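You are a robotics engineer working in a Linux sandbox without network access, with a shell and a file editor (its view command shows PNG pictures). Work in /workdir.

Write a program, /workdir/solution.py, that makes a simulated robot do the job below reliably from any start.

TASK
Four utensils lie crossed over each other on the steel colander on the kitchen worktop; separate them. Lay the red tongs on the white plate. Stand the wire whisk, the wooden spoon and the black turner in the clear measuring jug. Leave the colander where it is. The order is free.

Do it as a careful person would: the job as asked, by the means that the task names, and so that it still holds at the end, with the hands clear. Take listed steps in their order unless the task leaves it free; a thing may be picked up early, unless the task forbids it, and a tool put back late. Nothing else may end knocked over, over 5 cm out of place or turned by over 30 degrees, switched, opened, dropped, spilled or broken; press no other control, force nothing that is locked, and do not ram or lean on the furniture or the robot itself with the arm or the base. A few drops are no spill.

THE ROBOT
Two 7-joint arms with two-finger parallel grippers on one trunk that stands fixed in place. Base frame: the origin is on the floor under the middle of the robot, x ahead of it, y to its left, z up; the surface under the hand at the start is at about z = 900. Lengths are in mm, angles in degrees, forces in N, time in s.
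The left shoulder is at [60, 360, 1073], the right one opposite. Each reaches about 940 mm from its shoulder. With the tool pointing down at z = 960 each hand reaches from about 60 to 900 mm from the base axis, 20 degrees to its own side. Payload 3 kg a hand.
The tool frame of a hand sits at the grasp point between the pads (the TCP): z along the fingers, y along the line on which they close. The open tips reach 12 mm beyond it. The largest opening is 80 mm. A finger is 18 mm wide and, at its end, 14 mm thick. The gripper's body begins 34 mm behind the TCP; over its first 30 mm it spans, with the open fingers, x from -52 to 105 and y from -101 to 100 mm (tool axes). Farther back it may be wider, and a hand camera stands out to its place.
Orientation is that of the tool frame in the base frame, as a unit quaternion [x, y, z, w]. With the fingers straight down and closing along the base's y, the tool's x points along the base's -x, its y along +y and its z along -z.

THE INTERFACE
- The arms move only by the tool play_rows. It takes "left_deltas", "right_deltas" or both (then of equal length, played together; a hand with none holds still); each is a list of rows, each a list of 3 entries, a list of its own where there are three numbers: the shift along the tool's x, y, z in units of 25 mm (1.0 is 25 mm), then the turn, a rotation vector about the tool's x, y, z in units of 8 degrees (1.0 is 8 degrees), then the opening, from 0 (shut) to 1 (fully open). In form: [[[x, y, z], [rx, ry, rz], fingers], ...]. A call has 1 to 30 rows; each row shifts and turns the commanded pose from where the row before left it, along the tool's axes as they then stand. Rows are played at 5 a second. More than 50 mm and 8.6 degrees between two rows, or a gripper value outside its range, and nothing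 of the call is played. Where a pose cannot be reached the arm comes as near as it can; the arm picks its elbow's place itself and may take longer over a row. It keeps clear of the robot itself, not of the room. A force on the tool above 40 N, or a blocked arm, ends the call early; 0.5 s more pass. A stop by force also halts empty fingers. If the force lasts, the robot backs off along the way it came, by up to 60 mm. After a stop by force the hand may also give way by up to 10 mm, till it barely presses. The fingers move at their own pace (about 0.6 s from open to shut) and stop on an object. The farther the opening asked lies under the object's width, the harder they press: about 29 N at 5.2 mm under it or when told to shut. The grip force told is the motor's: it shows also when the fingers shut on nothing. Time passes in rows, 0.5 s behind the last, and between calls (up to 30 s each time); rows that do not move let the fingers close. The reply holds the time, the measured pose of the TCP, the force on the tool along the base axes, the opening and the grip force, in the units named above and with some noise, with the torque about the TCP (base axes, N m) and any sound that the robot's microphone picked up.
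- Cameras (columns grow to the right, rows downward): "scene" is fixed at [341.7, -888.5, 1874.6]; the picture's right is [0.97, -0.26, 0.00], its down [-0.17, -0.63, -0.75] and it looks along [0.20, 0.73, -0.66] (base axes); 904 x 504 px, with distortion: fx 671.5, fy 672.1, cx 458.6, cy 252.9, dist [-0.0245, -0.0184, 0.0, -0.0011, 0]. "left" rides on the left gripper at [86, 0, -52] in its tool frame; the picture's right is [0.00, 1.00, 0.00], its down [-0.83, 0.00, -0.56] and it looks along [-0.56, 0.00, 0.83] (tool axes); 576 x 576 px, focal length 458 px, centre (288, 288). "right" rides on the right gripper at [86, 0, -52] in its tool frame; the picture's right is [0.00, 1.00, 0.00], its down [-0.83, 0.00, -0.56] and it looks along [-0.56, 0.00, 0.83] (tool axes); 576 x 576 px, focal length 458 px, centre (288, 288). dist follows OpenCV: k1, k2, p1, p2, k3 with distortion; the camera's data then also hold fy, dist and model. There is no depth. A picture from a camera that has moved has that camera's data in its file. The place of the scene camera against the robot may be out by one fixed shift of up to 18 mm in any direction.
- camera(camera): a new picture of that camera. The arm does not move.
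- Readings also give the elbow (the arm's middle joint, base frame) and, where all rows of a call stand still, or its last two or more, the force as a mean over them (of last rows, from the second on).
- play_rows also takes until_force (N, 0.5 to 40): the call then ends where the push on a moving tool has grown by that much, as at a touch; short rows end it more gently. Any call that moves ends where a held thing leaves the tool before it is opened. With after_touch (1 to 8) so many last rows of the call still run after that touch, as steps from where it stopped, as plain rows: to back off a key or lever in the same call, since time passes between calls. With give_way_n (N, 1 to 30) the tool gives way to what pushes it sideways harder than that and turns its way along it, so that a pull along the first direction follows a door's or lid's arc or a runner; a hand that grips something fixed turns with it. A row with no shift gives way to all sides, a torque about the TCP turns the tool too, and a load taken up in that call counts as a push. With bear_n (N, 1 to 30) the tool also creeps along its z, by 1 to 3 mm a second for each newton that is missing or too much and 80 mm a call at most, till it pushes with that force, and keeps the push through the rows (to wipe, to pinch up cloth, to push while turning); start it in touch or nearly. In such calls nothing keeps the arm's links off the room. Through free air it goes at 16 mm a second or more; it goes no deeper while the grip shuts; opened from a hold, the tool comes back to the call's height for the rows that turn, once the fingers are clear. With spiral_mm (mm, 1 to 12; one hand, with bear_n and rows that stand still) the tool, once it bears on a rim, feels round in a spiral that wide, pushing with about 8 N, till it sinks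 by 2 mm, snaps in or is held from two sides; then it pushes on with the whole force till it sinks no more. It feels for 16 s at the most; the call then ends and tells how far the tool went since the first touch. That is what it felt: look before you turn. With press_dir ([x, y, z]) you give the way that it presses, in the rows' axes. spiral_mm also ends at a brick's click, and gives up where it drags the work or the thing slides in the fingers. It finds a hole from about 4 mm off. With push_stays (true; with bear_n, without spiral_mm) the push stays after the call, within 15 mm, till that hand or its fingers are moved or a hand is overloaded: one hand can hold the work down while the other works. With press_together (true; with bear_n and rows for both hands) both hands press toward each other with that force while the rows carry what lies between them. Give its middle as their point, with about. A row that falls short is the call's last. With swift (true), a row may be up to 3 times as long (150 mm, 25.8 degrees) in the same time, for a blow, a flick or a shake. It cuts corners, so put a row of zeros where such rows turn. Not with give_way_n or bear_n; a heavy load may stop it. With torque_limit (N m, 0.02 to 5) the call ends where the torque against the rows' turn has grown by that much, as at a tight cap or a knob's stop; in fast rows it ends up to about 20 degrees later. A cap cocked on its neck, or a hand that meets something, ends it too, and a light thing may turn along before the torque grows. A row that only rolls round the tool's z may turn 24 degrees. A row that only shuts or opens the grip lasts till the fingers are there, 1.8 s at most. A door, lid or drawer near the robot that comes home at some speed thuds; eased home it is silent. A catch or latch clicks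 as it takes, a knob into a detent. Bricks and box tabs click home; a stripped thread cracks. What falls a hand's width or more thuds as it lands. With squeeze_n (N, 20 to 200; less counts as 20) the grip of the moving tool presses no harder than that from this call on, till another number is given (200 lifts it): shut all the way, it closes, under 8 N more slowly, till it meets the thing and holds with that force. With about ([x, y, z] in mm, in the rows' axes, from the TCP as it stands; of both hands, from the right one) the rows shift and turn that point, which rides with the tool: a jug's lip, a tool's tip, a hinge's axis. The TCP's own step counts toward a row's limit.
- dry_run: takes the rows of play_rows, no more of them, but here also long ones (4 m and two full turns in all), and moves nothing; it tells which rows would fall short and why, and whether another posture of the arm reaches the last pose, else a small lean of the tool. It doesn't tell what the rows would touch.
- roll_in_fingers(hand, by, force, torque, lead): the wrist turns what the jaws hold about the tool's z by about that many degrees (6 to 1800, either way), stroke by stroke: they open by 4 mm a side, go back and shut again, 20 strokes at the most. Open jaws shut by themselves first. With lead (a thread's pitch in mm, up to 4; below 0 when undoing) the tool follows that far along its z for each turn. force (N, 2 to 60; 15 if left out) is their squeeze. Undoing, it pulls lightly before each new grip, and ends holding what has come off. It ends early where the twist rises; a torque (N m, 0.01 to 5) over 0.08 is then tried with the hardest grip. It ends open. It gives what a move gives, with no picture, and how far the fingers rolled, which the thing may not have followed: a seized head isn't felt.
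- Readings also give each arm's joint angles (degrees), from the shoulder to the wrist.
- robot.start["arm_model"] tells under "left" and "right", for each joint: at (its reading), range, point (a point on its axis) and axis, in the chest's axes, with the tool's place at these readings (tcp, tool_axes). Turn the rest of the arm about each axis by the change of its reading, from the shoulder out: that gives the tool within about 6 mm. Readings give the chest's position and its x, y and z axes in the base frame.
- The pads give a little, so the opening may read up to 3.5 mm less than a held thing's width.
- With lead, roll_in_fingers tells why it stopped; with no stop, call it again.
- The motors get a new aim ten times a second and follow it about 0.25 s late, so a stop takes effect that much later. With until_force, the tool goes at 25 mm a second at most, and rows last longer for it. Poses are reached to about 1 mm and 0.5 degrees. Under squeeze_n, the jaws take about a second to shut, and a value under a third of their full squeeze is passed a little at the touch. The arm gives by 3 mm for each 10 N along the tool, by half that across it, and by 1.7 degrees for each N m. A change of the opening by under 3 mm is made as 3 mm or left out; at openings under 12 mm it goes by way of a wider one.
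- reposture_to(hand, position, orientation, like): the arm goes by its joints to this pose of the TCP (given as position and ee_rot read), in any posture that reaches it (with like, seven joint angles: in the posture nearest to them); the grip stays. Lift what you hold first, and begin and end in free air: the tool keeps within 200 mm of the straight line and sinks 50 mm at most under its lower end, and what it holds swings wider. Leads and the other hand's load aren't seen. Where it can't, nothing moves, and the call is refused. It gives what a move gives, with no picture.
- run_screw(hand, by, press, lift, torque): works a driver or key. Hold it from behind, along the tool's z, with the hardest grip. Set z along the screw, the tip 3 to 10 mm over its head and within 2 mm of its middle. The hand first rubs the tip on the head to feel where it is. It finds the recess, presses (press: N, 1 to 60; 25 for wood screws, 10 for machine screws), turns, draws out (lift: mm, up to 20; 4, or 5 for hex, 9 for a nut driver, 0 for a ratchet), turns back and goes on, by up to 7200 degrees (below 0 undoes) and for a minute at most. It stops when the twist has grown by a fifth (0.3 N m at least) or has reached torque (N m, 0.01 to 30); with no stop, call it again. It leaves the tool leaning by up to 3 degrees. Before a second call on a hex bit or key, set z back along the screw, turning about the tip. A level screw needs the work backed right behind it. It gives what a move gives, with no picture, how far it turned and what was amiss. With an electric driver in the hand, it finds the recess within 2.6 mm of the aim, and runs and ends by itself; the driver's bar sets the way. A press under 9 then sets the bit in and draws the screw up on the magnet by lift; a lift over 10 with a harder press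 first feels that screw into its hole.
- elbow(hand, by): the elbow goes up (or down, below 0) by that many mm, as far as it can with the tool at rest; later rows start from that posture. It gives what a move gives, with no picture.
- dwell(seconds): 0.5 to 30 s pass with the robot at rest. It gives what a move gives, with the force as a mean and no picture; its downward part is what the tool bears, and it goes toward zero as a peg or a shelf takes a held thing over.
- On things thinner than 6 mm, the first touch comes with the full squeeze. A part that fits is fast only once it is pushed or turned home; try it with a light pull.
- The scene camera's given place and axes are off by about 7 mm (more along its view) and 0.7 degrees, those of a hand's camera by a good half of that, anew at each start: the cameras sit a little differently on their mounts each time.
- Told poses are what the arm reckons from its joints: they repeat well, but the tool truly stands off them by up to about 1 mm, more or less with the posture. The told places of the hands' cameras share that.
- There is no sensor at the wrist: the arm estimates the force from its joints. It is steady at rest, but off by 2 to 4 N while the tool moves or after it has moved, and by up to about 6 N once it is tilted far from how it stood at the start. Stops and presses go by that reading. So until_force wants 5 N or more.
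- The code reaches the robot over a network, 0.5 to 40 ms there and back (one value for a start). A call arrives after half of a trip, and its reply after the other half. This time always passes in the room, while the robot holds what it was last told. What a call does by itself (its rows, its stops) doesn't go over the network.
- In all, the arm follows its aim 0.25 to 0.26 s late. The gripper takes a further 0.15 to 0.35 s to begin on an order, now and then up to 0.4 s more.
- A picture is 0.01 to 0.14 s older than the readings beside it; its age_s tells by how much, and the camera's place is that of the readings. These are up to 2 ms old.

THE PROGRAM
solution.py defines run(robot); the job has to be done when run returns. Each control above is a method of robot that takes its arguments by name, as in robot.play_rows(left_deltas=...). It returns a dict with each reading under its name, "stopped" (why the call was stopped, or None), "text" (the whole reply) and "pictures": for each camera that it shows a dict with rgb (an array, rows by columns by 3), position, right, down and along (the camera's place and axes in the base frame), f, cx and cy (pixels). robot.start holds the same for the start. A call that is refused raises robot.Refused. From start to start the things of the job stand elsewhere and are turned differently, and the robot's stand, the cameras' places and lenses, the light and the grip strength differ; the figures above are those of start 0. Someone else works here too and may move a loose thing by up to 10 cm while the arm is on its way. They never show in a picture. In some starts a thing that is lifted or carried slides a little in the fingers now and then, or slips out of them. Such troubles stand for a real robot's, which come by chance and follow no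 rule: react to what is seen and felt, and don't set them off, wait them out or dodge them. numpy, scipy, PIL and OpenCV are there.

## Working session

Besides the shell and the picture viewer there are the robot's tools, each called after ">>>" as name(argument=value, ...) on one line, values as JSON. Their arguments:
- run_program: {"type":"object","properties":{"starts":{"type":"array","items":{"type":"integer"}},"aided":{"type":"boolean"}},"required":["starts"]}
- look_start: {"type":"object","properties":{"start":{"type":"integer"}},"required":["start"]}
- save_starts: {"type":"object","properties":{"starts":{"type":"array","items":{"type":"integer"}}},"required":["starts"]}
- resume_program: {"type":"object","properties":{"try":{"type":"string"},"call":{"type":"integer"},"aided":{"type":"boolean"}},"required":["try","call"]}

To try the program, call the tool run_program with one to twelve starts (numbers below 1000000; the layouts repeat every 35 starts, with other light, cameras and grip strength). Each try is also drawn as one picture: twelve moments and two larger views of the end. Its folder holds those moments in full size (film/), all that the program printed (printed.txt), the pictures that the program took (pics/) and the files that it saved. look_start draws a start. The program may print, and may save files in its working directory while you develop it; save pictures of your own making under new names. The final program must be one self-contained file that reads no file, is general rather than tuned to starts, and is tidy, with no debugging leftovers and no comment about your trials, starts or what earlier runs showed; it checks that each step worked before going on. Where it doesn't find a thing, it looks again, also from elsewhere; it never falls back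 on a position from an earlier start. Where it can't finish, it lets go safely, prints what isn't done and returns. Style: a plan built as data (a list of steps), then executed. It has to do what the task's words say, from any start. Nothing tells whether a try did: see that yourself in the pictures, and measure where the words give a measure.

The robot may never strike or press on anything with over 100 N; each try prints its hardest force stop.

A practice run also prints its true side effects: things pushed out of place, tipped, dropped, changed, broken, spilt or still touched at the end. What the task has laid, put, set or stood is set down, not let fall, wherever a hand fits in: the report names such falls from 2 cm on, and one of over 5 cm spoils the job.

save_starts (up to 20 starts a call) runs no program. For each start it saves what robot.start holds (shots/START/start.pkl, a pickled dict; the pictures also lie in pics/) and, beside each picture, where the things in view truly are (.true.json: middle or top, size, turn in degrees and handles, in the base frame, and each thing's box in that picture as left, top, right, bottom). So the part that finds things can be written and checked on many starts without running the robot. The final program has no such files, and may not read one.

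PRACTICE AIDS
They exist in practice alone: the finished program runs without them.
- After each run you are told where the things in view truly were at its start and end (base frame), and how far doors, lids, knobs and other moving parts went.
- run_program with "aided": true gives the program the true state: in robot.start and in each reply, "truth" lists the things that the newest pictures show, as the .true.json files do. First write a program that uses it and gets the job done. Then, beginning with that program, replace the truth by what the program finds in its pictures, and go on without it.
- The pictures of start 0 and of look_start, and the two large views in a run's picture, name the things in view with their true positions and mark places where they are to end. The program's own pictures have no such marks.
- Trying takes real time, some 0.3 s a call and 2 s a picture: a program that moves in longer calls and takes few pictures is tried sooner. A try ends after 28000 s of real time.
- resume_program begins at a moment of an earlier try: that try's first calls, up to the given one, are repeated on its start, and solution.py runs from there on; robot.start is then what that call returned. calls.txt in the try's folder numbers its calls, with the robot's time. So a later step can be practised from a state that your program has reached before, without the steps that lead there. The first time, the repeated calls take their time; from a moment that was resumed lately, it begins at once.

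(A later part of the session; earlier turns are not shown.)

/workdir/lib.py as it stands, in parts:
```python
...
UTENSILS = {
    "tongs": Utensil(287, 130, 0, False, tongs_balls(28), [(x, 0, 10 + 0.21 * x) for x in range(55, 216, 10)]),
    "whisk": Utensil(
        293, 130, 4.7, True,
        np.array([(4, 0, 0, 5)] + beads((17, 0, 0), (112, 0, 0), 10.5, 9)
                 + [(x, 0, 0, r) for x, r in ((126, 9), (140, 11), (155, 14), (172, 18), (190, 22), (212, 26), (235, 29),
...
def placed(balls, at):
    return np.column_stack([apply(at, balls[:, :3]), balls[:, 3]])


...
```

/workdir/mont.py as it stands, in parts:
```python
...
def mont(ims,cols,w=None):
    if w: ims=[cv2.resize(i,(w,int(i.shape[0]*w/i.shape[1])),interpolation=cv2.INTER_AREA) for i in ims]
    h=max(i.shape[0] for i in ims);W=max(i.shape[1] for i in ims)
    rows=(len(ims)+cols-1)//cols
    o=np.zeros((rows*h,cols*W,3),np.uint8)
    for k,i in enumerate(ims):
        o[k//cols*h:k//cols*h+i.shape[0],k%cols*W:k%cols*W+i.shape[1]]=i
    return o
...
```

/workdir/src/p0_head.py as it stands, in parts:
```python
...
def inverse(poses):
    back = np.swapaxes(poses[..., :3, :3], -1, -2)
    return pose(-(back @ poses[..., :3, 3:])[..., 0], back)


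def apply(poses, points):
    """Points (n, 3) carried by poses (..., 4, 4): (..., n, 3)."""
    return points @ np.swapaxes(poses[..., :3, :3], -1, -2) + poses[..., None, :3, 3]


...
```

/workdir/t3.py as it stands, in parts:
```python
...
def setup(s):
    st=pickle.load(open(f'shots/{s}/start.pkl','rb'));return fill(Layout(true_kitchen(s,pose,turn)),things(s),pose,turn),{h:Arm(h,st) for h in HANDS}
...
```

```bash
cd /workdir; cat dev/truth.py dev/cam.py dev/x2.py dev/x3.py t3.py t2.py mont.py build.py; cat shots/0/pics/*scene*.true.json | head -c 3500; ls shots/0 shots/0/pics runs runs/005_start14
```

```text
import json,pickle,numpy as np
NAMES={'tongs':'tongs','whisk':'whisk','wooden spoon':'spoon','turner':'turner'}
def things(s):
    T={}
    for c in ('scene','left','right'):
        for t in json.load(open(f'/workdir/shots/{s%35}/pics/000_{c}.true.json'))['things']: T[t['name']]=t
    return T
OFF={1:(150,-100),13:(150,-100),28:(100,-100),31:(100,-100),32:(100,-50)}
def true_kitchen(s,pose,turn):
    T=things(s);s%=35
    if s==18: 
        R=turn('z',45);return pose(np.array([591,642,0])+R@[1030-722,382-136,0],R)
    if s in OFF: return pose((1030+OFF[s][0],382+OFF[s][1],0))
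    for n,r in {'microwave door':(722,136),'hood light switch':(725,-280),'microwave power dial':(694,-89),'microwave timer dial':(694,-89)}.items():
        if n in T: return pose((1030+T[n]['centre'][0]-r[0],382+T[n]['centre'][1]-r[1],0))
def true_utensil(t,pose,turn):
    n=NAMES[t['name']];c=np.array(t['centre']);h=np.array(t['handles'][0])
    if n=='tongs':
        R=turn('ZY',t['yaw'],1.5);return pose(h-R[:,0]*129,R)
    x=c-h+[0,0,{'whisk':0,'spoon':-1,'turner':1}[n]];x/=np.linalg.norm(x)
    if n=='whisk' and abs(x[2])<0.5: x=turn('ZY',t['yaw'],-np.degrees(np.arcsin(x[2])))[:,0]
    y=np.cross([0,0,1],x);y/=np.linalg.norm(y);R=np.column_stack([x,y,np.cross(x,y)])
    return pose(h-x*{'whisk':65,'spoon':90,'turner':58}[n],R)
def fill(L,T,pose,turn):
    if 'colander' in T: L.colander=pose(T['colander']['centre'][:2]+[0],turn('z',T['colander']['yaw']))
    if 'measuring jug' in T:
        R=turn('z',T['measuring jug']['yaw']);L.jug=pose(np.array(T['measuring jug']['centre'][:2]+[0])-15*R[:,0],R)
    if 'dinner plate' in T: L.plate=pose(T['dinner plate']['centre'][:2]+[0])
    for k,n in NAMES.items():
        if k in T: L.utensils[n]=true_utensil(T[k],pose,turn)
    return L
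import json,cv2,numpy as np
def loadpic(path):
    c=json.load(open(path[:-4]+'.json'));c={k:(np.array(v) if isinstance(v,list) else v) for k,v in c.items()}
    c['rgb']=cv2.imread(path)[...,::-1].copy();return c
def proj(c,P):
    d=np.asarray(P,float)-c['position'];z=d@c['along'];x=d@c['right']/z;y=d@c['down']/z
    if 'dist' in c:
        k1,k2,p1,p2,k3=c['dist'];r=x*x+y*y;g=1+k1*r+k2*r*r+k3*r**3
        x,y=x*g+2*p1*x*y+p2*(r+2*x*x),y*g+p1*(r+2*y*y)+2*p2*x*y
    return np.stack([c['cx']+c['f']*x,c['cy']+c.get('fy',c['f'])*y],-1),z
def ray(c,u,v):
    x,y=(u-c['cx'])/c['f'],(v-c['cy'])/c.get('fy',c['f'])
    if 'dist' in c:
        x,y=cv2.undistortPoints(np.array([[[x,y]]],float),np.eye(3),c['dist'])[0,0]
    d=c['along']+x*c['right']+y*c['down'];return d/np.linalg.norm(d)
def tri(obs):
    A=np.zeros((3,3));b=np.zeros(3)
    for c,u,v in obs:
        d=ray(c,u,v);M=np.eye(3)-np.outer(d,d);A+=M;b+=M@c['position']
    p=np.linalg.solve(A,b);return p.round(1),[np.round(np.linalg.norm(proj(c,p)[0]-[u,v]),1).item() for c,u,v in obs]
def onz(c,u,v,z):
    d=ray(c,u,v);return (c['position']+d*(z-c['position'][2])/d[2]).round(1)
def ortho(c,x0,x1,y0,y1,z,res=1.):
    X,Y=np.meshgrid(np.arange(x1,x0,-res),np.arange(y1,y0,-res),indexing='ij')
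    uv,d=proj(c,np.stack([X,Y,np.full_like(X,z)],-1));uv[d<1]=-9
    return cv2.remap(c['rgb'],uv[...,0].astype('f4'),uv[...,1].astype('f4'),cv2.INTER_LINEAR)
import pickle
np.set_printoptions(precision=1,suppress=True,linewidth=150)
def run(robot):
    st=robot.start;now=[st];rng=np.random.default_rng(0)
    T={t['name']:t for t in st['truth']} if isinstance(st['truth'],list) else {t['name']:t for t in st['truth']['things']}
    K=pose((1030+50,382-100,0))
    arms={h:Arm(h,st) for h in HANDS}
    col=np.array(T['colander']['centre']);jug=np.array(T['measuring jug']['centre']);pl=np.array(T['dinner plate']['centre'])
    def q(h): return np.array(now[0][h+'_joint angles'])
    def mount(h):
        c=st['pictures'][h];return inverse(pose(st[h+'_position'],Rotation.from_quat(st[h+'_ee_rot']).as_matrix()))@pose(c['position'],np.column_stack([c['right'],c['down'],c['along']]))
    def obst(h):
        o='left' if h=='right' else 'right';P,Tt=arms[o].balls(q(o))
        return Obstacles(K,[(jug,JUG_WALL)],[np.array([[*col[:2],930,200.]]),np.r_[np.column_stack([P,LINK_RADII+15]),placed(hand_balls(80),Tt)+[0,0,0,15]]])
    def look(h,target,az,el,dist):
        A=arms[h];roll=np.arange(0,360,15.)
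        R=turn('ZYZ',az,90+el,roll);C=pose(np.array(target)-dist*R[:,:,2],R);tools=C@inverse(mount(h))
        i,Q=A.postures(tools);O=obst(h);H=hand_balls(80)
        g=full_gap(A,Q,O,H) if len(Q) else np.zeros(0)
        Q=Q[g>20]
        if not len(Q): print('no pose',h,target,az,el);return
        for goal in Q[np.argsort(joint_distance(Q,q(h)))[:3]]:
            path=find_path(A,q(h),goal,lambda j:full_gap(A,j,O,H)>15,rng)
            if path: break
        else: print('no path');return
        for a,b in zip(path,path[1:]):
            for w in np.linspace(a,b,int(np.abs(b-a).max()/45)+2)[1:]:
                P=A.tool(w)
                try:
                    now[0]=robot.reposture_to(hand=h,position=P[:3,3].tolist(),orientation=Rotation.from_matrix(P[:3,:3]).as_quat().tolist(),like=w.tolist())
                    e=q(h)-w
                    if np.abs(e).max()>2 or now[0]['stopped']: print('  dev',w,e,now[0]['stopped'])
                except robot.Refused as e: print('ref',w,e);return
        robot.camera(camera=h);print(h,az,el,len(path),q(h),now[0]['time'],now[0].get(h+" joints allow a turn about the tool's z of"))
    c=[col[0],col[1],1035]
    look('right',c,0,88,300);look('right',c,0,55,300);look('right',c,70,50,300);look('right',[c[0]+60,c[1],1035],90,15,330)
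    look('right',[c[0]+89,c[1],1040],0,70,200);look('right',[c[0]-25,c[1],1040],0,80,230)
    look('right',[jug[0],jug[1],975],0,88,330);look('right',[jug[0],jug[1],975],30,50,330);look('right',[jug[0],jug[1],975],90,15,300)
    look('right',[col[0],col[1],985],60,10,400)
    look('right',[500,-450,1000],0,60,400)
    look('left',[pl[0],pl[1],910],-10,70,300);look('left',[pl[0],pl[1],910],-10,20,350);look('left',c,-30,50,330);look('left',c,0,12,380)
    P=arms['left'].tool(q('left'));look('right',P[:3,3]-80*P[:3,2],70,30,420)
    robot.camera(camera='scene')
import sys,time
exec(open('/workdir/dev/truth.py').read())
np.set_printoptions(precision=1,suppress=True,linewidth=150)
def tl(r):
    t=r['truth'];return {x['name']:x for x in (t if isinstance(t,list) else t['things'])}
def desc(v):
    g=inverse(v.grasp.in_hand);z=g[:3,2]
    return f"{v.hand[0]} s{g[0,3]:.0f} p{np.degrees(np.arcsin(z[0])):.0f} r{np.degrees(np.arctan2(z[1],-z[2])):.0f} c{v.cost:.1f}"
MODES={14:dict(whisk=False,turner=False,spoon=False),17:dict(whisk=True,turner=True,spoon=True),26:dict(whisk=False,turner=True,spoon=True),23:dict(whisk=True,turner=False,spoon=False)}
def run(robot):
    rig=Rig(robot);rng=np.random.default_rng(0);T=tl(robot.start)
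    s=[k for k in range(35) if all(np.abs(np.subtract(things(k)[n]['centre'],T[n]['centre'])).max()<4 for n in ('colander','measuring jug','dinner plate'))][0]
    L=fill(Layout(true_kitchen(s,pose,turn)),things(s),pose,turn);mode=MODES[s]
    other=lambda h:'left' if h=='right' else 'right'
    def show(tag,names=NAMES):
        t=tl(robot.camera(camera='scene'));fill(L,t,pose,turn)
        for k in list(names)+['measuring jug']:
            if k in t and (k not in NAMES or NAMES[k] in done):
                x=t[k];d=np.subtract(x['centre'],x['handles'][0]);print('   ',tag,k,x['centre'],x['foot_top_z'],'lean',round(float(angle_between(d,UP))),'tilt',x['tilt'])
    def travel(h,goal,n=None,g=None):
        O=surroundings(L,n,[rig.body(other(h))]);C=hand_balls(max(rig.asked[h],30)) if n is None else np.r_[hand_balls(g.width),held_balls(n,g)]
        A=rig.arms[h];m=min(18,full_gap(A,np.array([rig.joints(h),goal]),O,C).min()-1.5)
        p=find_path(A,rig.joints(h),goal,lambda j:full_gap(A,j,O,C)>m,rng)
        print('  travel',h,round(float(m)),p and len(p))
        r=rig.swing(h,p)
        if r: print('  STOP',r)
    park={'left':np.array([-10,-50,0,130,0,100,-10.]),'right':np.array([-10,-50,0,130,0,100,-10.])}
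    done=[]
    for h in HANDS: travel(h,park[h])
    for n in ('tongs','whisk','turner','spoon'):
        O=surroundings(L,n);G=grasps_of(n)
        V=sorted([v for h in HANDS for v in pick_options(rig.arms[h],n,L.utensils[n],O,G)],key=lambda v:v.cost)
        bare=Obstacles(L.kitchen,[v for v in O.vessels if v[1] is not (PLATE_WALL if n=='tongs' else JUG_WALL)],O.clusters)
        P=clear_places(n,*plate_places(L.plate),150,bare) if n=='tongs' else clear_places(n,*jug_places(n,L.jug,mode[n]),160,bare)
        W=[v for v in V if n=='tongs' or (inverse(v.grasp.in_hand)[0,3] if not mode[n] else UTENSILS[n].length-inverse(v.grasp.in_hand)[0,3])>175]
        best=None
        for v in W[:6]+W[6:120:6]:
            p=place_options(rig.arms[v.hand],n,v.grasp,P,O,v.exit)
            if p and (best is None or v.cost+p[0].cost<best[0]): best=(v.cost+p[0].cost,v,p[0])
        if not best: print(n,'NONE',len(V),len(W),len(P.poses));continue
        _,v,p=best;h=v.hand;print(n,desc(v),p.cost)
        if np.abs(rig.joints(other(h))-park[other(h)]).max()>10: travel(other(h),park[other(h)])
        rig.fingers(h,v.grasp.opening);travel(h,v.entry);robot.camera(camera=h)
        print('  in',rig.glide(h,v.tool,50));rig.fingers(h,0);print('  width',rig.width(h),rig.now[h+'_finger_force'],rig.now[h+'_force']);robot.camera(camera=h)
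        print('  lift',rig.glide(h,v.leave,50),rig.width(h));robot.camera(camera=h)
        travel(h,p.entry,n,v.grasp);done.append(n)
        t=tl(robot.camera(camera='scene'));k=[k for k in NAMES if NAMES[k]==n][0]
        if k in t:
            U=true_utensil(t[k],pose,turn);E=rig.tool(h)@v.grasp.in_hand;print('  inhand err',U[:3,3]-E[:3,3],angle_between(U[:3,0],E[:3,0]).round(1),rig.width(h))
        print('  down',rig.glide(h,p.tool,60),rig.now[h+'_force']);show('held',[k])
        rig.fingers(h,v.grasp.opening);print('  out',rig.glide(h,p.leave,50));L.utensils[n]=p.tool@v.grasp.in_hand;keep=L.utensils[n];show('left')
        new=L.utensils[n];x=new[:3,0];y=unit(keep[:3,1]-x*(x@keep[:3,1]));new[:3,1]=y;new[:3,2]=np.cross(x,y)
    for h in HANDS: travel(h,park[h])
    robot.dwell(seconds=3);show('end')
import sys,time;sys.path.insert(0,'dev')
from lib import *
from truth import *
def desc(v):
    g=inverse(v.grasp.in_hand);z=g[:3,2]
    return f"{v.hand[0]}{g[0,3]:.0f}p{np.degrees(np.arcsin(z[0])):.0f}r{np.degrees(np.arctan2(z[1],-z[2])):.0f}:{v.cost:.1f}"
def setup(s):
    st=pickle.load(open(f'shots/{s}/start.pkl','rb'));return fill(Layout(true_kitchen(s,pose,turn)),things(s),pose,turn),{h:Arm(h,st) for h in HANDS}
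if __name__=='__main__':
  for s in map(int,sys.argv[1:]):
    L,arms=setup(s);t0=time.time();out=[];order=['tongs','whisk','turner','spoon']
    for k,n in enumerate(order):
        for again in (0,1):
            goal=goal_places(n,L,arms,order[k+1:])
            F=transfers(arms,n,L,goal,not again)
            if not F: out.append(f'{n[:2]} NONE({len(goal.cost)})');del L.utensils[n];break
            c,v,p,P=F[0];U=p.tool@p.grasp.in_hand;L.utensils[n]=U
            txt=f"{n[:2]} {desc(v)}+{p.cost:.1f}"
            if P.where=='jug':
                w=lean_way(L.jug,U);L.utensils[n]=settled(n,L.jug,w);txt+=f" w{w:.0f}l{angle_between(U[:3,0],UP):.0f}"
            if P.where=='spare spot':
                txt+=' SPARE';L.utensils[n]=resting(n,pose(U[:3,3],turn('ZY',np.degrees(np.arctan2(U[1,0],U[0,0])),-UTENSILS[n].slope)),905)
            out.append(txt)
            if P.where!='spare spot': break
    print(s,'|'.join(out),f'{time.time()-t0:.0f}s',flush=True)
import sys;sys.path.insert(0,'dev')
from cam import *
from mont import mont
def plane(c,o,a,b,ra,rb,res=0.5,step=20):
    A,B=np.meshgrid(np.arange(*ra,res),np.arange(rb[1],rb[0],-res))
    uv,d=proj(c,np.array(o)+A[...,None]*np.array(a)+B[...,None]*np.array(b));uv[d<1]=-9
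    im=cv2.remap(c['rgb'],uv[...,0].astype('f4'),uv[...,1].astype('f4'),cv2.INTER_CUBIC)[...,::-1].copy()
    im=(255*(im/255)**0.75).astype('u1');g=im.copy()
    for x in range(-400,400,step):
        if ra[0]<=x<ra[1]: u=int((x-ra[0])/res);cv2.line(g,(u,0),(u,9999),(255,255,0),1);cv2.putText(im,str(x),(u+1,10),0,0.35,(255,0,0))
        if rb[0]<=x<rb[1]: v=int((rb[1]-x)/res);cv2.line(g,(0,v),(9999,v),(255,255,0),1);cv2.putText(im,str(x),(0,v-1),0,0.35,(255,0,0))
    return cv2.addWeighted(im,0.75,g,0.25,0)
if __name__=='__main__':
    L=lambda n:loadpic(f'runs/004_start14/pics/{n}.png')
    a=plane(L('006_right'),(710,-90,1036),(1,0,0),(0,1,0),(-185,185),(-165,165),0.4)
    b=plane(L('022_right'),(584,-268,1045),(1,0,0),(0,1,0),(-130,90),(-80,80),0.5)
    c=plane(L('032_right'),(584,-268,900),(1,0,0),(0,0,1),(-130,90),(-20,165),0.5)
    d=plane(L('016_right'),(710,-90,900),(1,0,0),(0,0,1),(-180,180),(-20,200),0.6)
    e=plane(L('057_left'),(685,-90,900),(0,1,0),(0,0,1),(-180,180),(-20,200),0.6)
    o=np.zeros((830,1980,3),'u1')
    o[:a.shape[0],:a.shape[1]]=a;o[:b.shape[0],930:930+b.shape[1]]=b;o[400:400+c.shape[0],930:930+c.shape[1]]=c;o[:d.shape[0],1375:1375+d.shape[1]]=d;o[400:400+e.shape[0],1375:1375+e.shape[1]]=e
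    cv2.imwrite('v/a.png',o)
import sys,cv2,numpy as np
def mont(ims,cols,w=None):
    if w: ims=[cv2.resize(i,(w,int(i.shape[0]*w/i.shape[1])),interpolation=cv2.INTER_AREA) for i in ims]
    h=max(i.shape[0] for i in ims);W=max(i.shape[1] for i in ims)
    rows=(len(ims)+cols-1)//cols
    o=np.zeros((rows*h,cols*W,3),np.uint8)
    for k,i in enumerate(ims):
        o[k//cols*h:k//cols*h+i.shape[0],k%cols*W:k%cols*W+i.shape[1]]=i
    return o
if __name__=='__main__':
    out,cols,w=sys.argv[1],int(sys.argv[2]),int(sys.argv[3])
    ims=[]
    for f in sys.argv[4:]:
        i=cv2.imread(f); cv2.putText(i,'/'.join(f.split('/')[-3:]),(3,14),0,0.5,(0,255,0),1); ims.append(i)
    cv2.imwrite(out,mont(ims,cols,w or None))
import glob,sys
def source(upto='p9'):
    return ''.join(open(f).read() for f in sorted(glob.glob('/workdir/src/p*.py')) if f.split('/')[-1][:2]<=upto)
if __name__=='__main__':
    s=source()
    for extra in sys.argv[1:]: s+='\n\n'+open(extra).read()
    open('/workdir/solution.py','w').write(s.rstrip()+'\n'); open('/workdir/lib.py','w').write(source())
{"time_s": 0.0, "things": [{"name": "tongs", "centre": [831.0, -48.0, 1048.0], "size": [269.0, 45.0, 30.0], "yaw": 81.0, "tilt": 3, "foot_top_z": [1027.0, 1069.0], "handles": [[840.0, -82.0, 1050.0]], "box": [560, 210, 620, 307]}, {"name": "dinner plate", "centre": [580.0, 245.0, 912.0], "size": [230.0, 219.0, 24.0], "yaw": -90.0, "tilt": 0, "foot_top_z": [900.0, 924.0], "box": [373, 201, 474, 267]}, {"name": "whisk", "centre": [706.0, -33.0, 1048.0], "size": [289.0, 56.0, 53.0], "yaw": 100.0, "tilt": 105, "foot_top_z": [989.0, 1106.0], "handles": [[707.0, -113.0, 1035.0]], "box": [526, 280, 554, 323]}, {"name": "measuring jug", "centre": [524.0, -165.0, 972.0], "size": [173.0, 120.0, 145.0], "yaw": -90.0, "tilt":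 0, "foot_top_z": [900.0, 1045.0], "handles": [[524.0, -245.0, 980.0]], "box": [406, 295, 478, 412]}, {"name": "wooden spoon", "centre": [815.0, 9.0, 1032.0], "size": [299.0, 48.0, 16.0], "yaw": 170.0, "tilt": 6, "foot_top_z": [1021.0, 1043.0], "handles": [[874.0, -1.0, 1031.0]], "box": [541, 235, 640, 247]}, {"name": "turner", "centre": [800.0, -78.0, 1032.0], "size": [327.0, 77.0, 19.0], "yaw": 170.0, "tilt": 2, "foot_top_z": [1020.0, 1045.0], "handles": [[904.0, -96.0, 1033.0]], "box": [488, 262, 664, 293]}, {"name": "colander", "centre": [807.0, -39.0, 962.0], "size": [300.0, 236.0, 125.0], "yaw": 170.0, "tilt": 0, "foot_top_z": [900.0, 1025.0], "handles": [[662.0, -15.0, 1021.0], [952.0, -64.0, 1021.0]], "box": [520, 223, 649, 331]}, {"name": "microwave door", "centre": [722.0, 136.0, 1542.0], "handles": [[670.0, -4.0, 1542.0]], "moves": "turns", "axis": [0.0, 0.0, -1.0], "pivot": [708.0, 303.0, 1536.0], "now": 0.0, "shut_open": [0.0, 100.0], "box": [476, -10, 548, 62]}, {"name": "microwave timer dial", "centre": [694.0, -89.0, 1500.0], "handles": [[694.0, -89.0, 1500.0]], "moves": "turns", "axis": [1.0, 0.0, 0.0], "pivot": [708.0, -89.0, 1500.0], "now": 0.0, "shut_open": [0.0, 300.0], "box": [534, 22, 563, 54]}]}runs:
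003_start0
004_start14
005_start14
005_start17

runs/005_start14:
calls.txt
film
film.png
pics
printed.txt
solution.py

shots/0:
pics
start.pkl

shots/0/pics:
000_left.json
000_left.png
000_left.true.json
000_right.json
000_right.png
000_right.true.json
000_scene.json
000_scene.png
000_scene.true.json
```

View /workdir/start0/pics/000_scene.png

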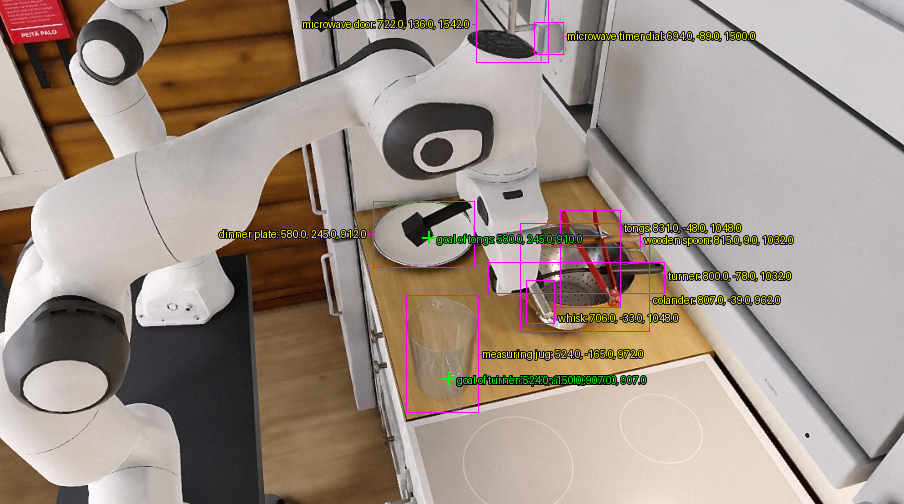

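View /workdir/runs/005_start14/film.png

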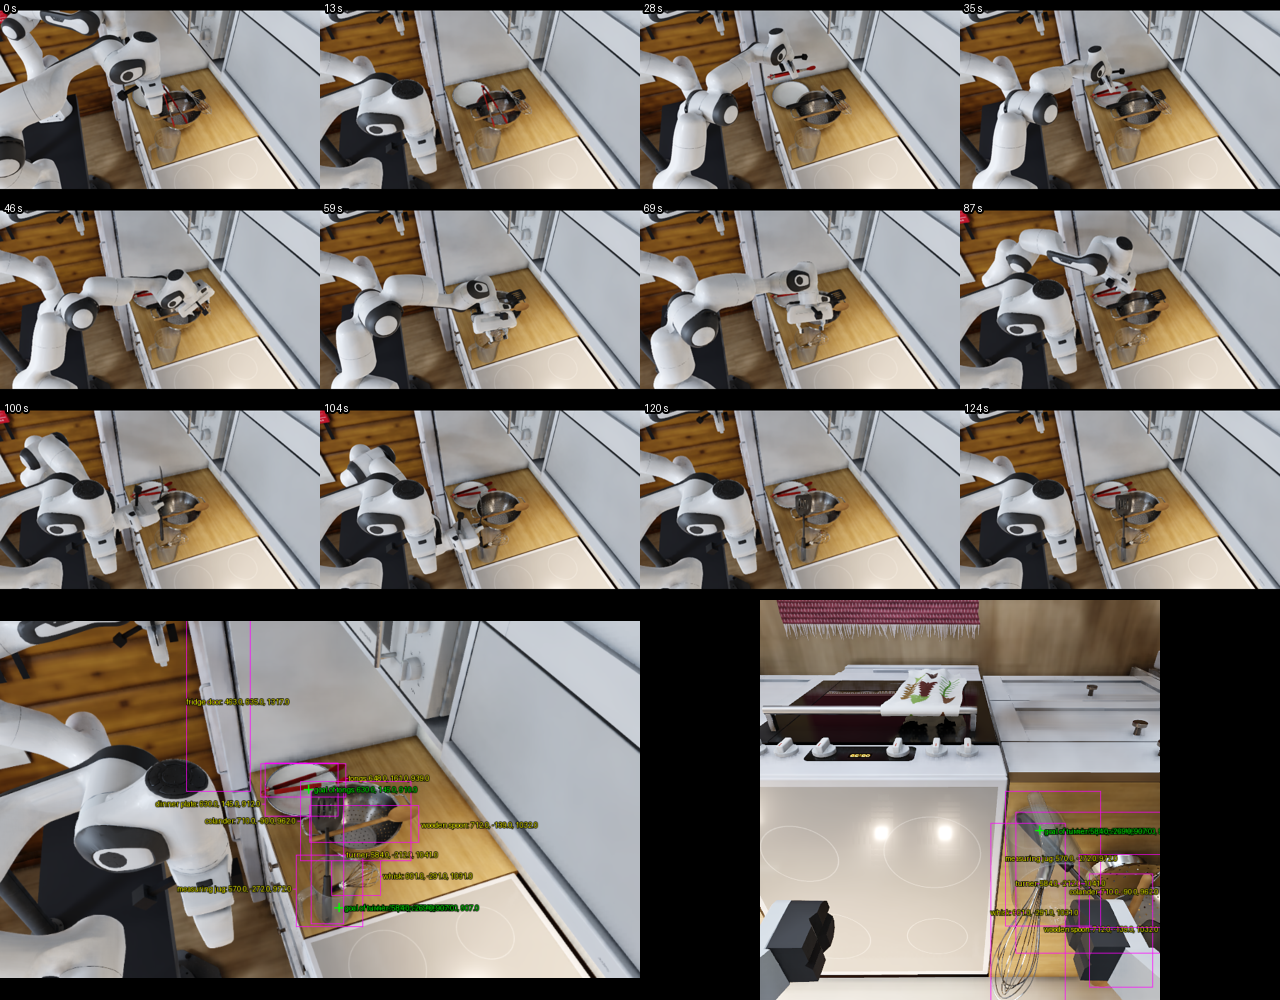

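```bash
cd /workdir; python3 build.py; export OMP_NUM_THREADS=1 OPENBLAS_NUM_THREADS=1; (python3 t3.py $(seq 0 2 34) > o1.txt 2>&1 &); python3 t3.py $(seq 1 2 33) > o2.txt 2>&1; sleep 20; cat o1.txt o2.txt | sort -n
```

```text
0 to r175p30r-10:1.2+1.1|wh l202p0r-20:0.7+1.8 w-33l28|tu l181p-30r0:0.3+3.3 w31l20|sp l201p-30r10:0.6+2.8 w151l21 26s
1 to r155p-10r0:0.1+1.0|wh r245p0r30:3.2+2.2 w-30l28|tu r181p10r10:0.5+4.6 w-91l20|sp r256p30r10:3.9+5.2 w118l28 21s
2 to r195p-30r0:0.7+0.6|wh r216p-20r0:1.7+2.0 w-45l28|tu NONE(368)|sp r201p0r20:0.4+2.6 w122l28 12s
3 to r155p-30r0:0.4+1.4|wh r246p-30r60:3.3+2.1 w-33l28|tu r151p20r10:0.3+2.1 SPARE|tu r182p-10r0:0.7+3.5 w-91l20|sp r181p10r20:1.3+5.1 w149l21 19s
4 to NONE(790)|wh l230p0r-20:1.5+1.9 w-18l28|tu r201p-30r0:0.5+3.6 w-76l20|sp l191p-30r10:0.4+2.7 w91l21 20s
5 to r165p-20r0:0.2+0.5|wh r216p-20r0:1.7+2.0 w-45l28|tu r180p10r20:1.7+4.1 w134l20|sp r182p-10r10:0.4+3.2 w-1l21 20s
6 to r155p0r-30:4.1+2.1|wh r231p-10r-20:1.7+2.1 w-48l28|tu r181p-30r0:0.3+4.0 w-106l19|sp r202p-10r-30:0.7+3.0 w76l21 21s
7 to r155p-10r0:0.1+0.7|wh r245p0r30:2.2+2.0 w-45l28|tu l181p10r-10:0.3+4.0 w-106l19|sp l181p10r-30:0.4+3.3 w134l21 22s
8 to l85p10r10:0.4+1.6|wh r246p-20r40:3.2+1.9 w-45l28|tu r181p10r10:0.5+5.0 w-164l19|sp r201p10r20:1.1+4.8 w151l21 17s
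9 to l95p0r0:0.3+1.2|wh r230p0r20:1.5+2.6 w-42l28|tu r181p10r0:0.2+5.3 w-149l19|sp NONE(120) 25s
10 to r175p-10r0:0.2+1.1|wh r246p-20r40:3.2+1.9 w-45l28|tu r181p10r10:0.6+5.0 w-164l19|sp r201p10r20:1.4+4.7 w151l21 19s
11 to r155p-10r0:0.1+0.8|wh r246p-10r40:2.3+2.2 w-63l28|tu l181p10r0:0.1+4.7 w136l19|sp r201p10r20:0.3+4.9 w179l21 27s
12 to r75p30r-20:1.6+2.2|wh l246p-10r-20:1.9+2.2 w-60l28|tu l201p-30r0:0.5+3.9 w-121l20|sp l181p-30r0:0.3+2.9 w61l21 25s
13 to r155p-30r0:0.3+4.0|wh r246p-20r40:3.2+1.9 w-45l28|tu r181p10r10:0.6+5.0 w-164l19|sp r201p10r20:1.4+4.7 w151l21 18s
14 to r155p-10r0:0.1+0.5|wh r247p-40r10:2.6+2.2 w-45l28|tu r181p10r0:0.1+4.7 w-106l19|sp l181p10r-20:0.2+3.9 w119l21 25s
15 to r155p-10r0:0.1+1.0|wh NONE(4032)|tu r181p10r10:0.6+4.3 w-136l27|sp r201p10r20:0.4+4.5 w105l19 16s
16 to r155p-10r0:0.1+0.9|wh r246p-20r40:3.5+1.9 w-30l28|tu r181p10r10:0.6+4.8 w-91l20|sp r201p10r10:1.1+5.9 w134l21 17s
17 to r155p-10r0:0.1+0.6|wh r244p20r20:2.5+2.1 w-45l28|tu r181p10r0:0.1+4.9 w-106l19|sp r181p0r30:0.3+4.1 w119l21 21s
18 to l95p-30r0:0.5+0.8|wh l216p-20r0:1.8+2.1 w12l28|tu l181p-20r10:1.0+3.7 w-46l20|sp l191p0r10:0.6+2.7 w136l21 17s
19 to l75p20r10:0.6+4.1|wh r245p0r30:2.9+1.9 w-45l28|tu r181p10r0:0.3+4.8 w-164l19|sp r201p10r20:0.4+4.5 w151l21 18s
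20 to r155p-10r0:0.1+0.7|wh r244p10r30:2.1+2.5 w-72l28|tu r181p10r0:0.1+6.1 w-179l19|sp NONE(120) 22s
21 to l155p-30r0:0.4+0.8|wh r231p-10r-40:2.1+2.4 w-57l28|tu l182p-10r20:2.1+3.9 w119l20|sp r201p-30r0:0.4+3.3 w164l21 18s
22 to l185p-30r0:0.6+0.8|wh r231p-10r-40:1.9+2.1 w-42l28|tu NONE(369)|sp r201p0r20:0.6+2.7 w137l28 15s
23 to r155p-10r0:0.1+1.1|wh r245p0r30:2.9+2.1 w-48l28|tu l181p10r-10:0.3+4.1 w-106l19|sp l181p10r-30:0.4+3.3 w134l21 24s
24 to r165p-20r0:0.2+0.3|wh r216p-10r0:1.3+2.0 w-45l28|tu r181p-30r10:0.6+4.3 w-106l19|sp r181p0r10:0.1+3.8 w134l21 22s
25 to r73p30r-20:1.6+1.6|wh l246p-10r-30:2.1+1.7 w-30l28|tu r201p-30r0:0.5+3.9 w-91l19|sp r202p-10r-30:0.7+3.2 w149l21 20s
26 to r155p-10r0:0.1+0.5|wh r228p20r20:2.4+2.3 w-72l28|tu r181p10r0:0.1+5.7 w106l19|sp r201p0r20:0.7+4.3 w-119l21 24s
27 to r74p30r0:0.7+0.7|wh l242p30r-40:5.1+3.9 w-72l28|tu l201p-30r-10:0.7+3.5 w-121l20|sp l182p-10r-40:2.8+3.5 w104l21 13s
28 to r155p-30r0:0.6+1.0|wh r229p10r30:1.9+2.4 w-93l28|tu r141p20r0:0.2+2.7 SPARE|tu r182p-10r0:0.7+3.7 w91l20|sp NONE(378) 24s
29 to r165p-30r10:1.0+1.2|wh NONE(4032)|tu r151p30r0:0.2+2.2 SPARE|tu r201p0r0:0.7+2.3 w66l30|sp r80p20r-20:1.2+3.0 SPARE|sp r258p0r0:4.5+2.8 w-91l21 20s
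30 to r165p-30r10:0.5+0.9|wh NONE(4032)|tu r141p20r0:0.2+2.4 SPARE|tu r202p-10r0:0.8+1.8 w-60l34|sp r180p20r30:2.6+3.2 SPARE|sp r258p0r0:4.5+2.8 w92l28 24s
31 to r155p-10r0:0.1+0.6|wh r244p20r20:2.5+2.1 w-45l28|tu r181p10r0:0.1+4.9 w-106l19|sp r181p0r30:0.3+4.1 w119l21 22s
32 to r155p-10r0:0.1+0.7|wh r246p-10r30:3.1+2.0 w-30l28|tu r181p10r0:0.2+4.2 w-91l19|sp r181p0r20:0.5+5.6 w134l21 23s
33 to l95p-30r10:0.6+0.8|wh r230p0r40:1.8+2.0 w-30l28|tu l181p10r-20:1.3+4.6 w-164l20|sp r181p0r30:0.3+3.9 w136l21 20s
```

```bash
cd /workdir; cat > t4.py <<'E'
import sys;sys.path.insert(0,'dev')
from t3 import *
ims=[]
for s in range(35):
    L,arms=setup(s);im=np.full((330,330,3),255,'u1')
    P=lambda p:(int(165-(p[1]+30)/4),int(325-p[0]/4))
    k=lambda x,y:P(apply(L.kitchen,np.array([[x,y,0.]]))[0])
    cv2.fillPoly(im,[np.array([k(0,0),k(-592,0),k(-592,-595),k(0,-595)])],(170,215,235))
    cv2.line(im,k(-334,0),k(-334,-1100),(200,200,200))
    cv2.line(im,k(0,0),k(0,-1100),(0,0,0));cv2.line(im,k(0,0),k(-658,0),(0,0,0))
    cv2.circle(im,P(L.colander[:3,3]),118//4,(90,90,90));cv2.circle(im,P(L.plate[:3,3]),112//4,(255,255,255),-1);cv2.circle(im,P(L.jug[:3,3]),15,(255,100,0))
    cv2.line(im,P(L.jug[:3,3]),P(L.jug[:3,3]+100*L.jug[:3,0]),(255,100,0))
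    for n,c in (('spoon',(0,120,200)),('turner',(0,0,0)),('whisk',(150,150,0)),('tongs',(0,0,255))):
        for b in placed(UTENSILS[n].balls,L.utensils[n]): cv2.circle(im,P(b),max(1,int(b[3]/4)),c,-1)
    for a in arms.values(): cv2.circle(im,P(a.shoulder),5,(0,150,0),-1)
    cv2.putText(im,str(s),(5,20),0,0.6,(0,0,0),2);ims.append(im[20:,15:315] if 0 else im)
from mont import mont
cv2.imwrite('v/a.png',mont(ims,7,280))
E
python3 t4.py
```

```text
(no output)
```

View /workdir/v/a.png

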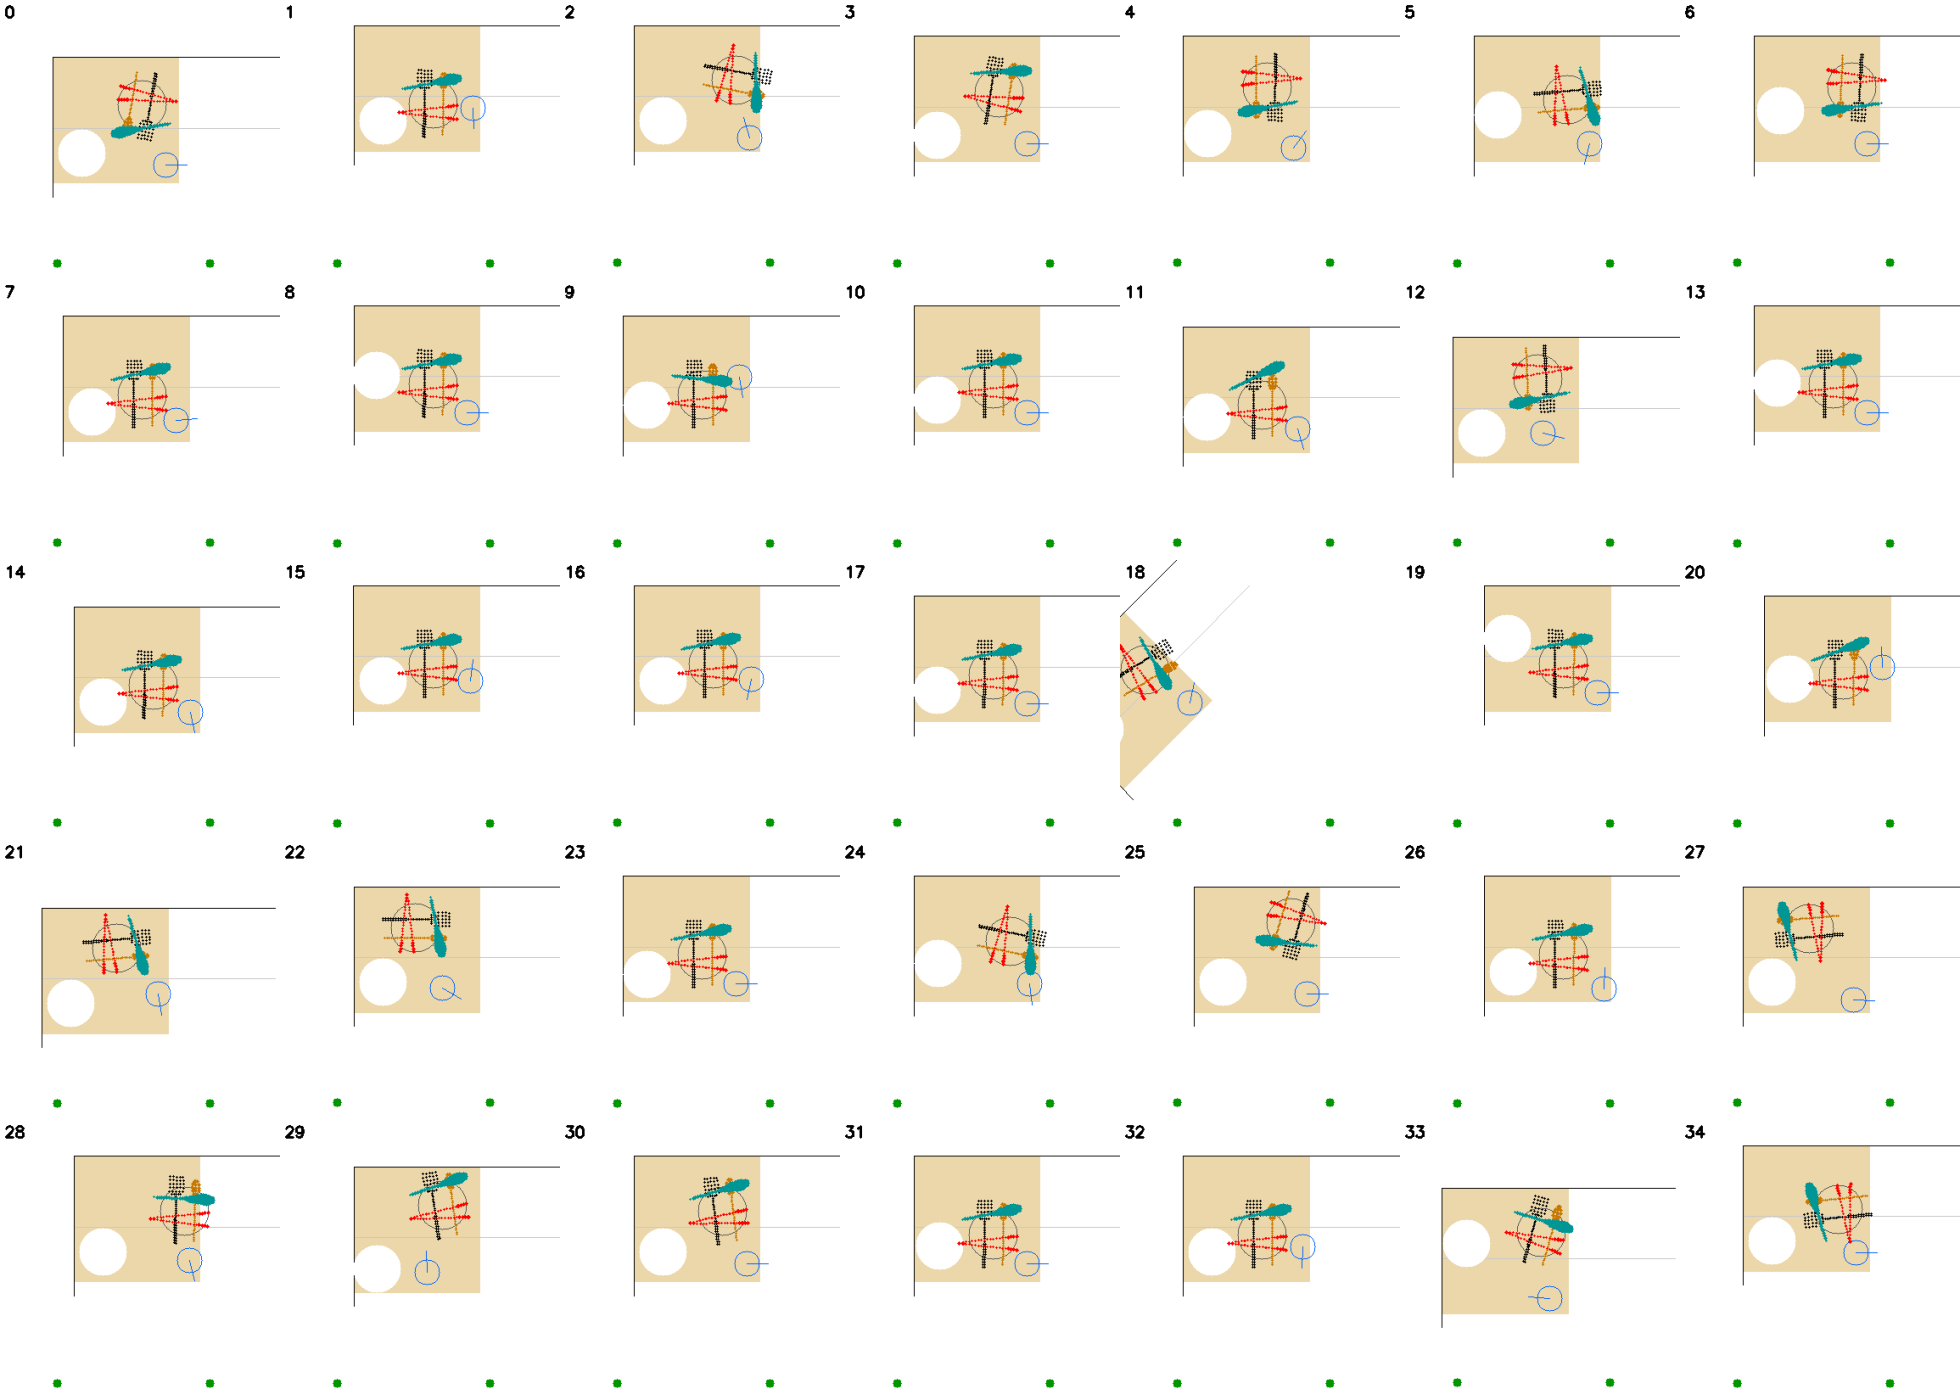

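```bash
cd /workdir; cat > t5.py <<'E'
import sys;sys.path.insert(0,'dev')
from t3 import *
np.set_printoptions(precision=0,suppress=True,linewidth=160)
for s,n in ((2,'turner'),(22,'turner'),(4,'tongs'),(6,'tongs'),(12,'tongs'),(25,'tongs'),(3,'whisk'),(29,'whisk'),(30,'whisk'),(15,'whisk'),(34,'whisk'),(27,'whisk'),(27,'spoon'),(34,'spoon'),(1,'whisk')):
    L,arms=setup(s);at=L.utensils[n];xs=np.array([20,60,100,140,180,220,260.])
    P=apply(at,np.column_stack([xs,0*xs,0*xs]))
    print(s,n,'col',L.colander[:2,3],'jug',L.jug[:2,3],'L',np.linalg.norm(P-arms['left'].shoulder,axis=1),'R',np.linalg.norm(P-arms['right'].shoulder,axis=1))
E
python3 t5.py; cat o1.txt | tail -1; python3 mont.py v/a.png 3 0 runs/004_start14/pics/{006,010,013,016,019,057}_*.png 2>&1 | tail -1; ls runs/004_start14/pics/*.png | xargs -n1 basename | tr '\n' ' '
```

```text
2 turner col [ 923. -198.] jug [ 652. -266.] L [1021. 1032. 1044. 1057. 1072. 1088. 1105.] R [974. 956. 940. 924. 910. 898. 887.]
22 turner col [886.  -9.] jug [ 603. -137.] L [897. 908. 920. 934. 949. 966. 984.] R [998. 979. 961. 944. 928. 914. 902.]
4 tongs col [891. -62.] jug [ 602. -189.] L [1040. 1019.  999.  980.  962.  946.  931.] R [884. 892. 902. 913. 925. 940. 955.]
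6 tongs col [ 891. -179.] jug [ 624. -250.] L [1103. 1080. 1058. 1038. 1018. 1000.  983.] R [864. 869. 875. 883. 893. 905. 918.]
12 tongs col [836. -19.] jug [580. -45.] L [976. 953. 932. 912. 893. 875. 860.] R [847. 855. 865. 877. 890. 905. 921.]
25 tongs col [ 909. -175.] jug [ 574. -250.] L [1092. 1077. 1062. 1050. 1038. 1028. 1019.] R [851. 863. 878. 894. 911. 930. 950.]
3 whisk col [ 863. -120.] jug [ 624. -250.] L [ 967.  985. 1004. 1024. 1045. 1067. 1090.] R [963. 951. 941. 932. 924. 919. 915.]
29 whisk col [ 897. -136.] jug [582. -63.] L [ 962.  989. 1016. 1044. 1073. 1102. 1133.] R [962. 961. 961. 963. 967. 972. 979.]
30 whisk col [ 872. -137.] jug [ 624. -250.] L [ 945.  970.  996. 1023. 1050. 1079. 1108.] R [944. 940. 938. 938. 939. 942. 947.]
15 whisk col [810. -90.] jug [ 731. -268.] L [ 886.  907.  929.  953.  977. 1003. 1029.] R [917. 907. 898. 891. 886. 883. 881.]
34 whisk col [ 879. -114.] jug [ 674. -200.] L [802. 829. 857. 885. 915. 945. 977.] R [752. 791. 830. 870. 909. 949. 988.]
27 whisk col [882.  21.] jug [ 546. -188.] L [743. 775. 807. 841. 875. 909. 944.] R [ 821.  858.  896.  934.  973. 1011. 1050.]
27 spoon col [882.  21.] jug [ 546. -188.] L [997. 976. 956. 938. 921. 905. 891.] R [919. 928. 938. 950. 963. 978. 995.]
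34 spoon col [ 879. -114.] jug [ 674. -200.] L [1066. 1041. 1017.  993.  971.  950.  931.] R [890. 893. 897. 903. 910. 920. 931.]
1 whisk col [810. -90.] jug [ 792. -279.] L [ 885.  907.  930.  954.  979. 1006. 1033.] R [915. 906. 898. 892. 888. 885. 884.]
34 to r95p10r0:0.2+0.5|wh NONE(4032)|tu r201p0r-20:0.9+2.1 w-48l32|sp r181p0r-40:1.1+3.5 w121l21 15s
AttributeError: 'NoneType' object has no attribute 'shape'
000_left.png 000_right.png 000_scene.png 006_right.png 009_right.png 013_right.png 016_right.png 020_right.png 022_right.png 027_right.png 032_right.png 036_right.png 039_right.png 045_left.png 049_left.png 053_left.png 057_left.png 059_right.png 060_scene.png 
```

```bash
cd /workdir; cat > t5.py <<'E'
import sys;sys.path.insert(0,'dev')
from t3 import *
np.set_printoptions(precision=0,suppress=True,linewidth=160)
for s in (29,30,3,15,34,4,2):
    L,arms=setup(s);C=inverse(L.colander)
    print(s,*[f"{n[:2]} {apply(C@at,np.array([[0,0,0],[UTENSILS[n].length,0,0]])).ravel()}" for n,at in L.utensils.items()])
E
python3 t5.py; python3 mont.py v/a.png 3 0 runs/004_start14/pics/{006,009,013,016,020,057}_*.png
```

```text
29 to [ -40.  165. 1053.  -40. -122. 1046.] wh [  69.  147. 1030.  125. -139. 1059.] sp [-149.  -49. 1031.  150.  -50. 1031.] tu [-163.   39. 1033.  164.   40. 1033.]
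30 to [ -40.  166. 1053.  -40. -121. 1046.] wh [  73.  147. 1029.  118. -141. 1058.] sp [-149.  -49. 1031.  150.  -50. 1031.] tu [-163.   41. 1033.  164.   38. 1033.]
3 to [ -40.  165. 1053.  -40. -122. 1046.] wh [  68.  147. 1030.  129. -138. 1058.] sp [-149.  -50. 1031.  150.  -49. 1031.] tu [-162.   39. 1033.  165.   40. 1033.]
15 to [ -42.  167. 1053.  -42. -120. 1046.] wh [  71.  149. 1029.  121. -138. 1058.] sp [-150.  -49. 1031.  149.  -49. 1031.] tu [-163.   40. 1033.  164.   40. 1033.]
34 to [ -40.  165. 1053.  -40. -122. 1046.] wh [  70.  146. 1030.  125. -140. 1059.] sp [-150.  -48. 1031.  149.  -50. 1031.] tu [-162.   41. 1033.  165.   38. 1033.]
4 to [ -40.  166. 1053.  -40. -121. 1046.] wh [  70.  146. 1030.  125. -140. 1058.] sp [-150.  -49. 1031.  149.  -49. 1031.] tu [-162.   42. 1033.  165.   38. 1033.]
2 to [ -40.  166. 1053.  -40. -121. 1046.] wh [  70.  146. 1030.  125. -140. 1059.] sp [-149.  -48. 1031.  150.  -52. 1031.] tu [-163.   41. 1033.  164.   39. 1033.]
```

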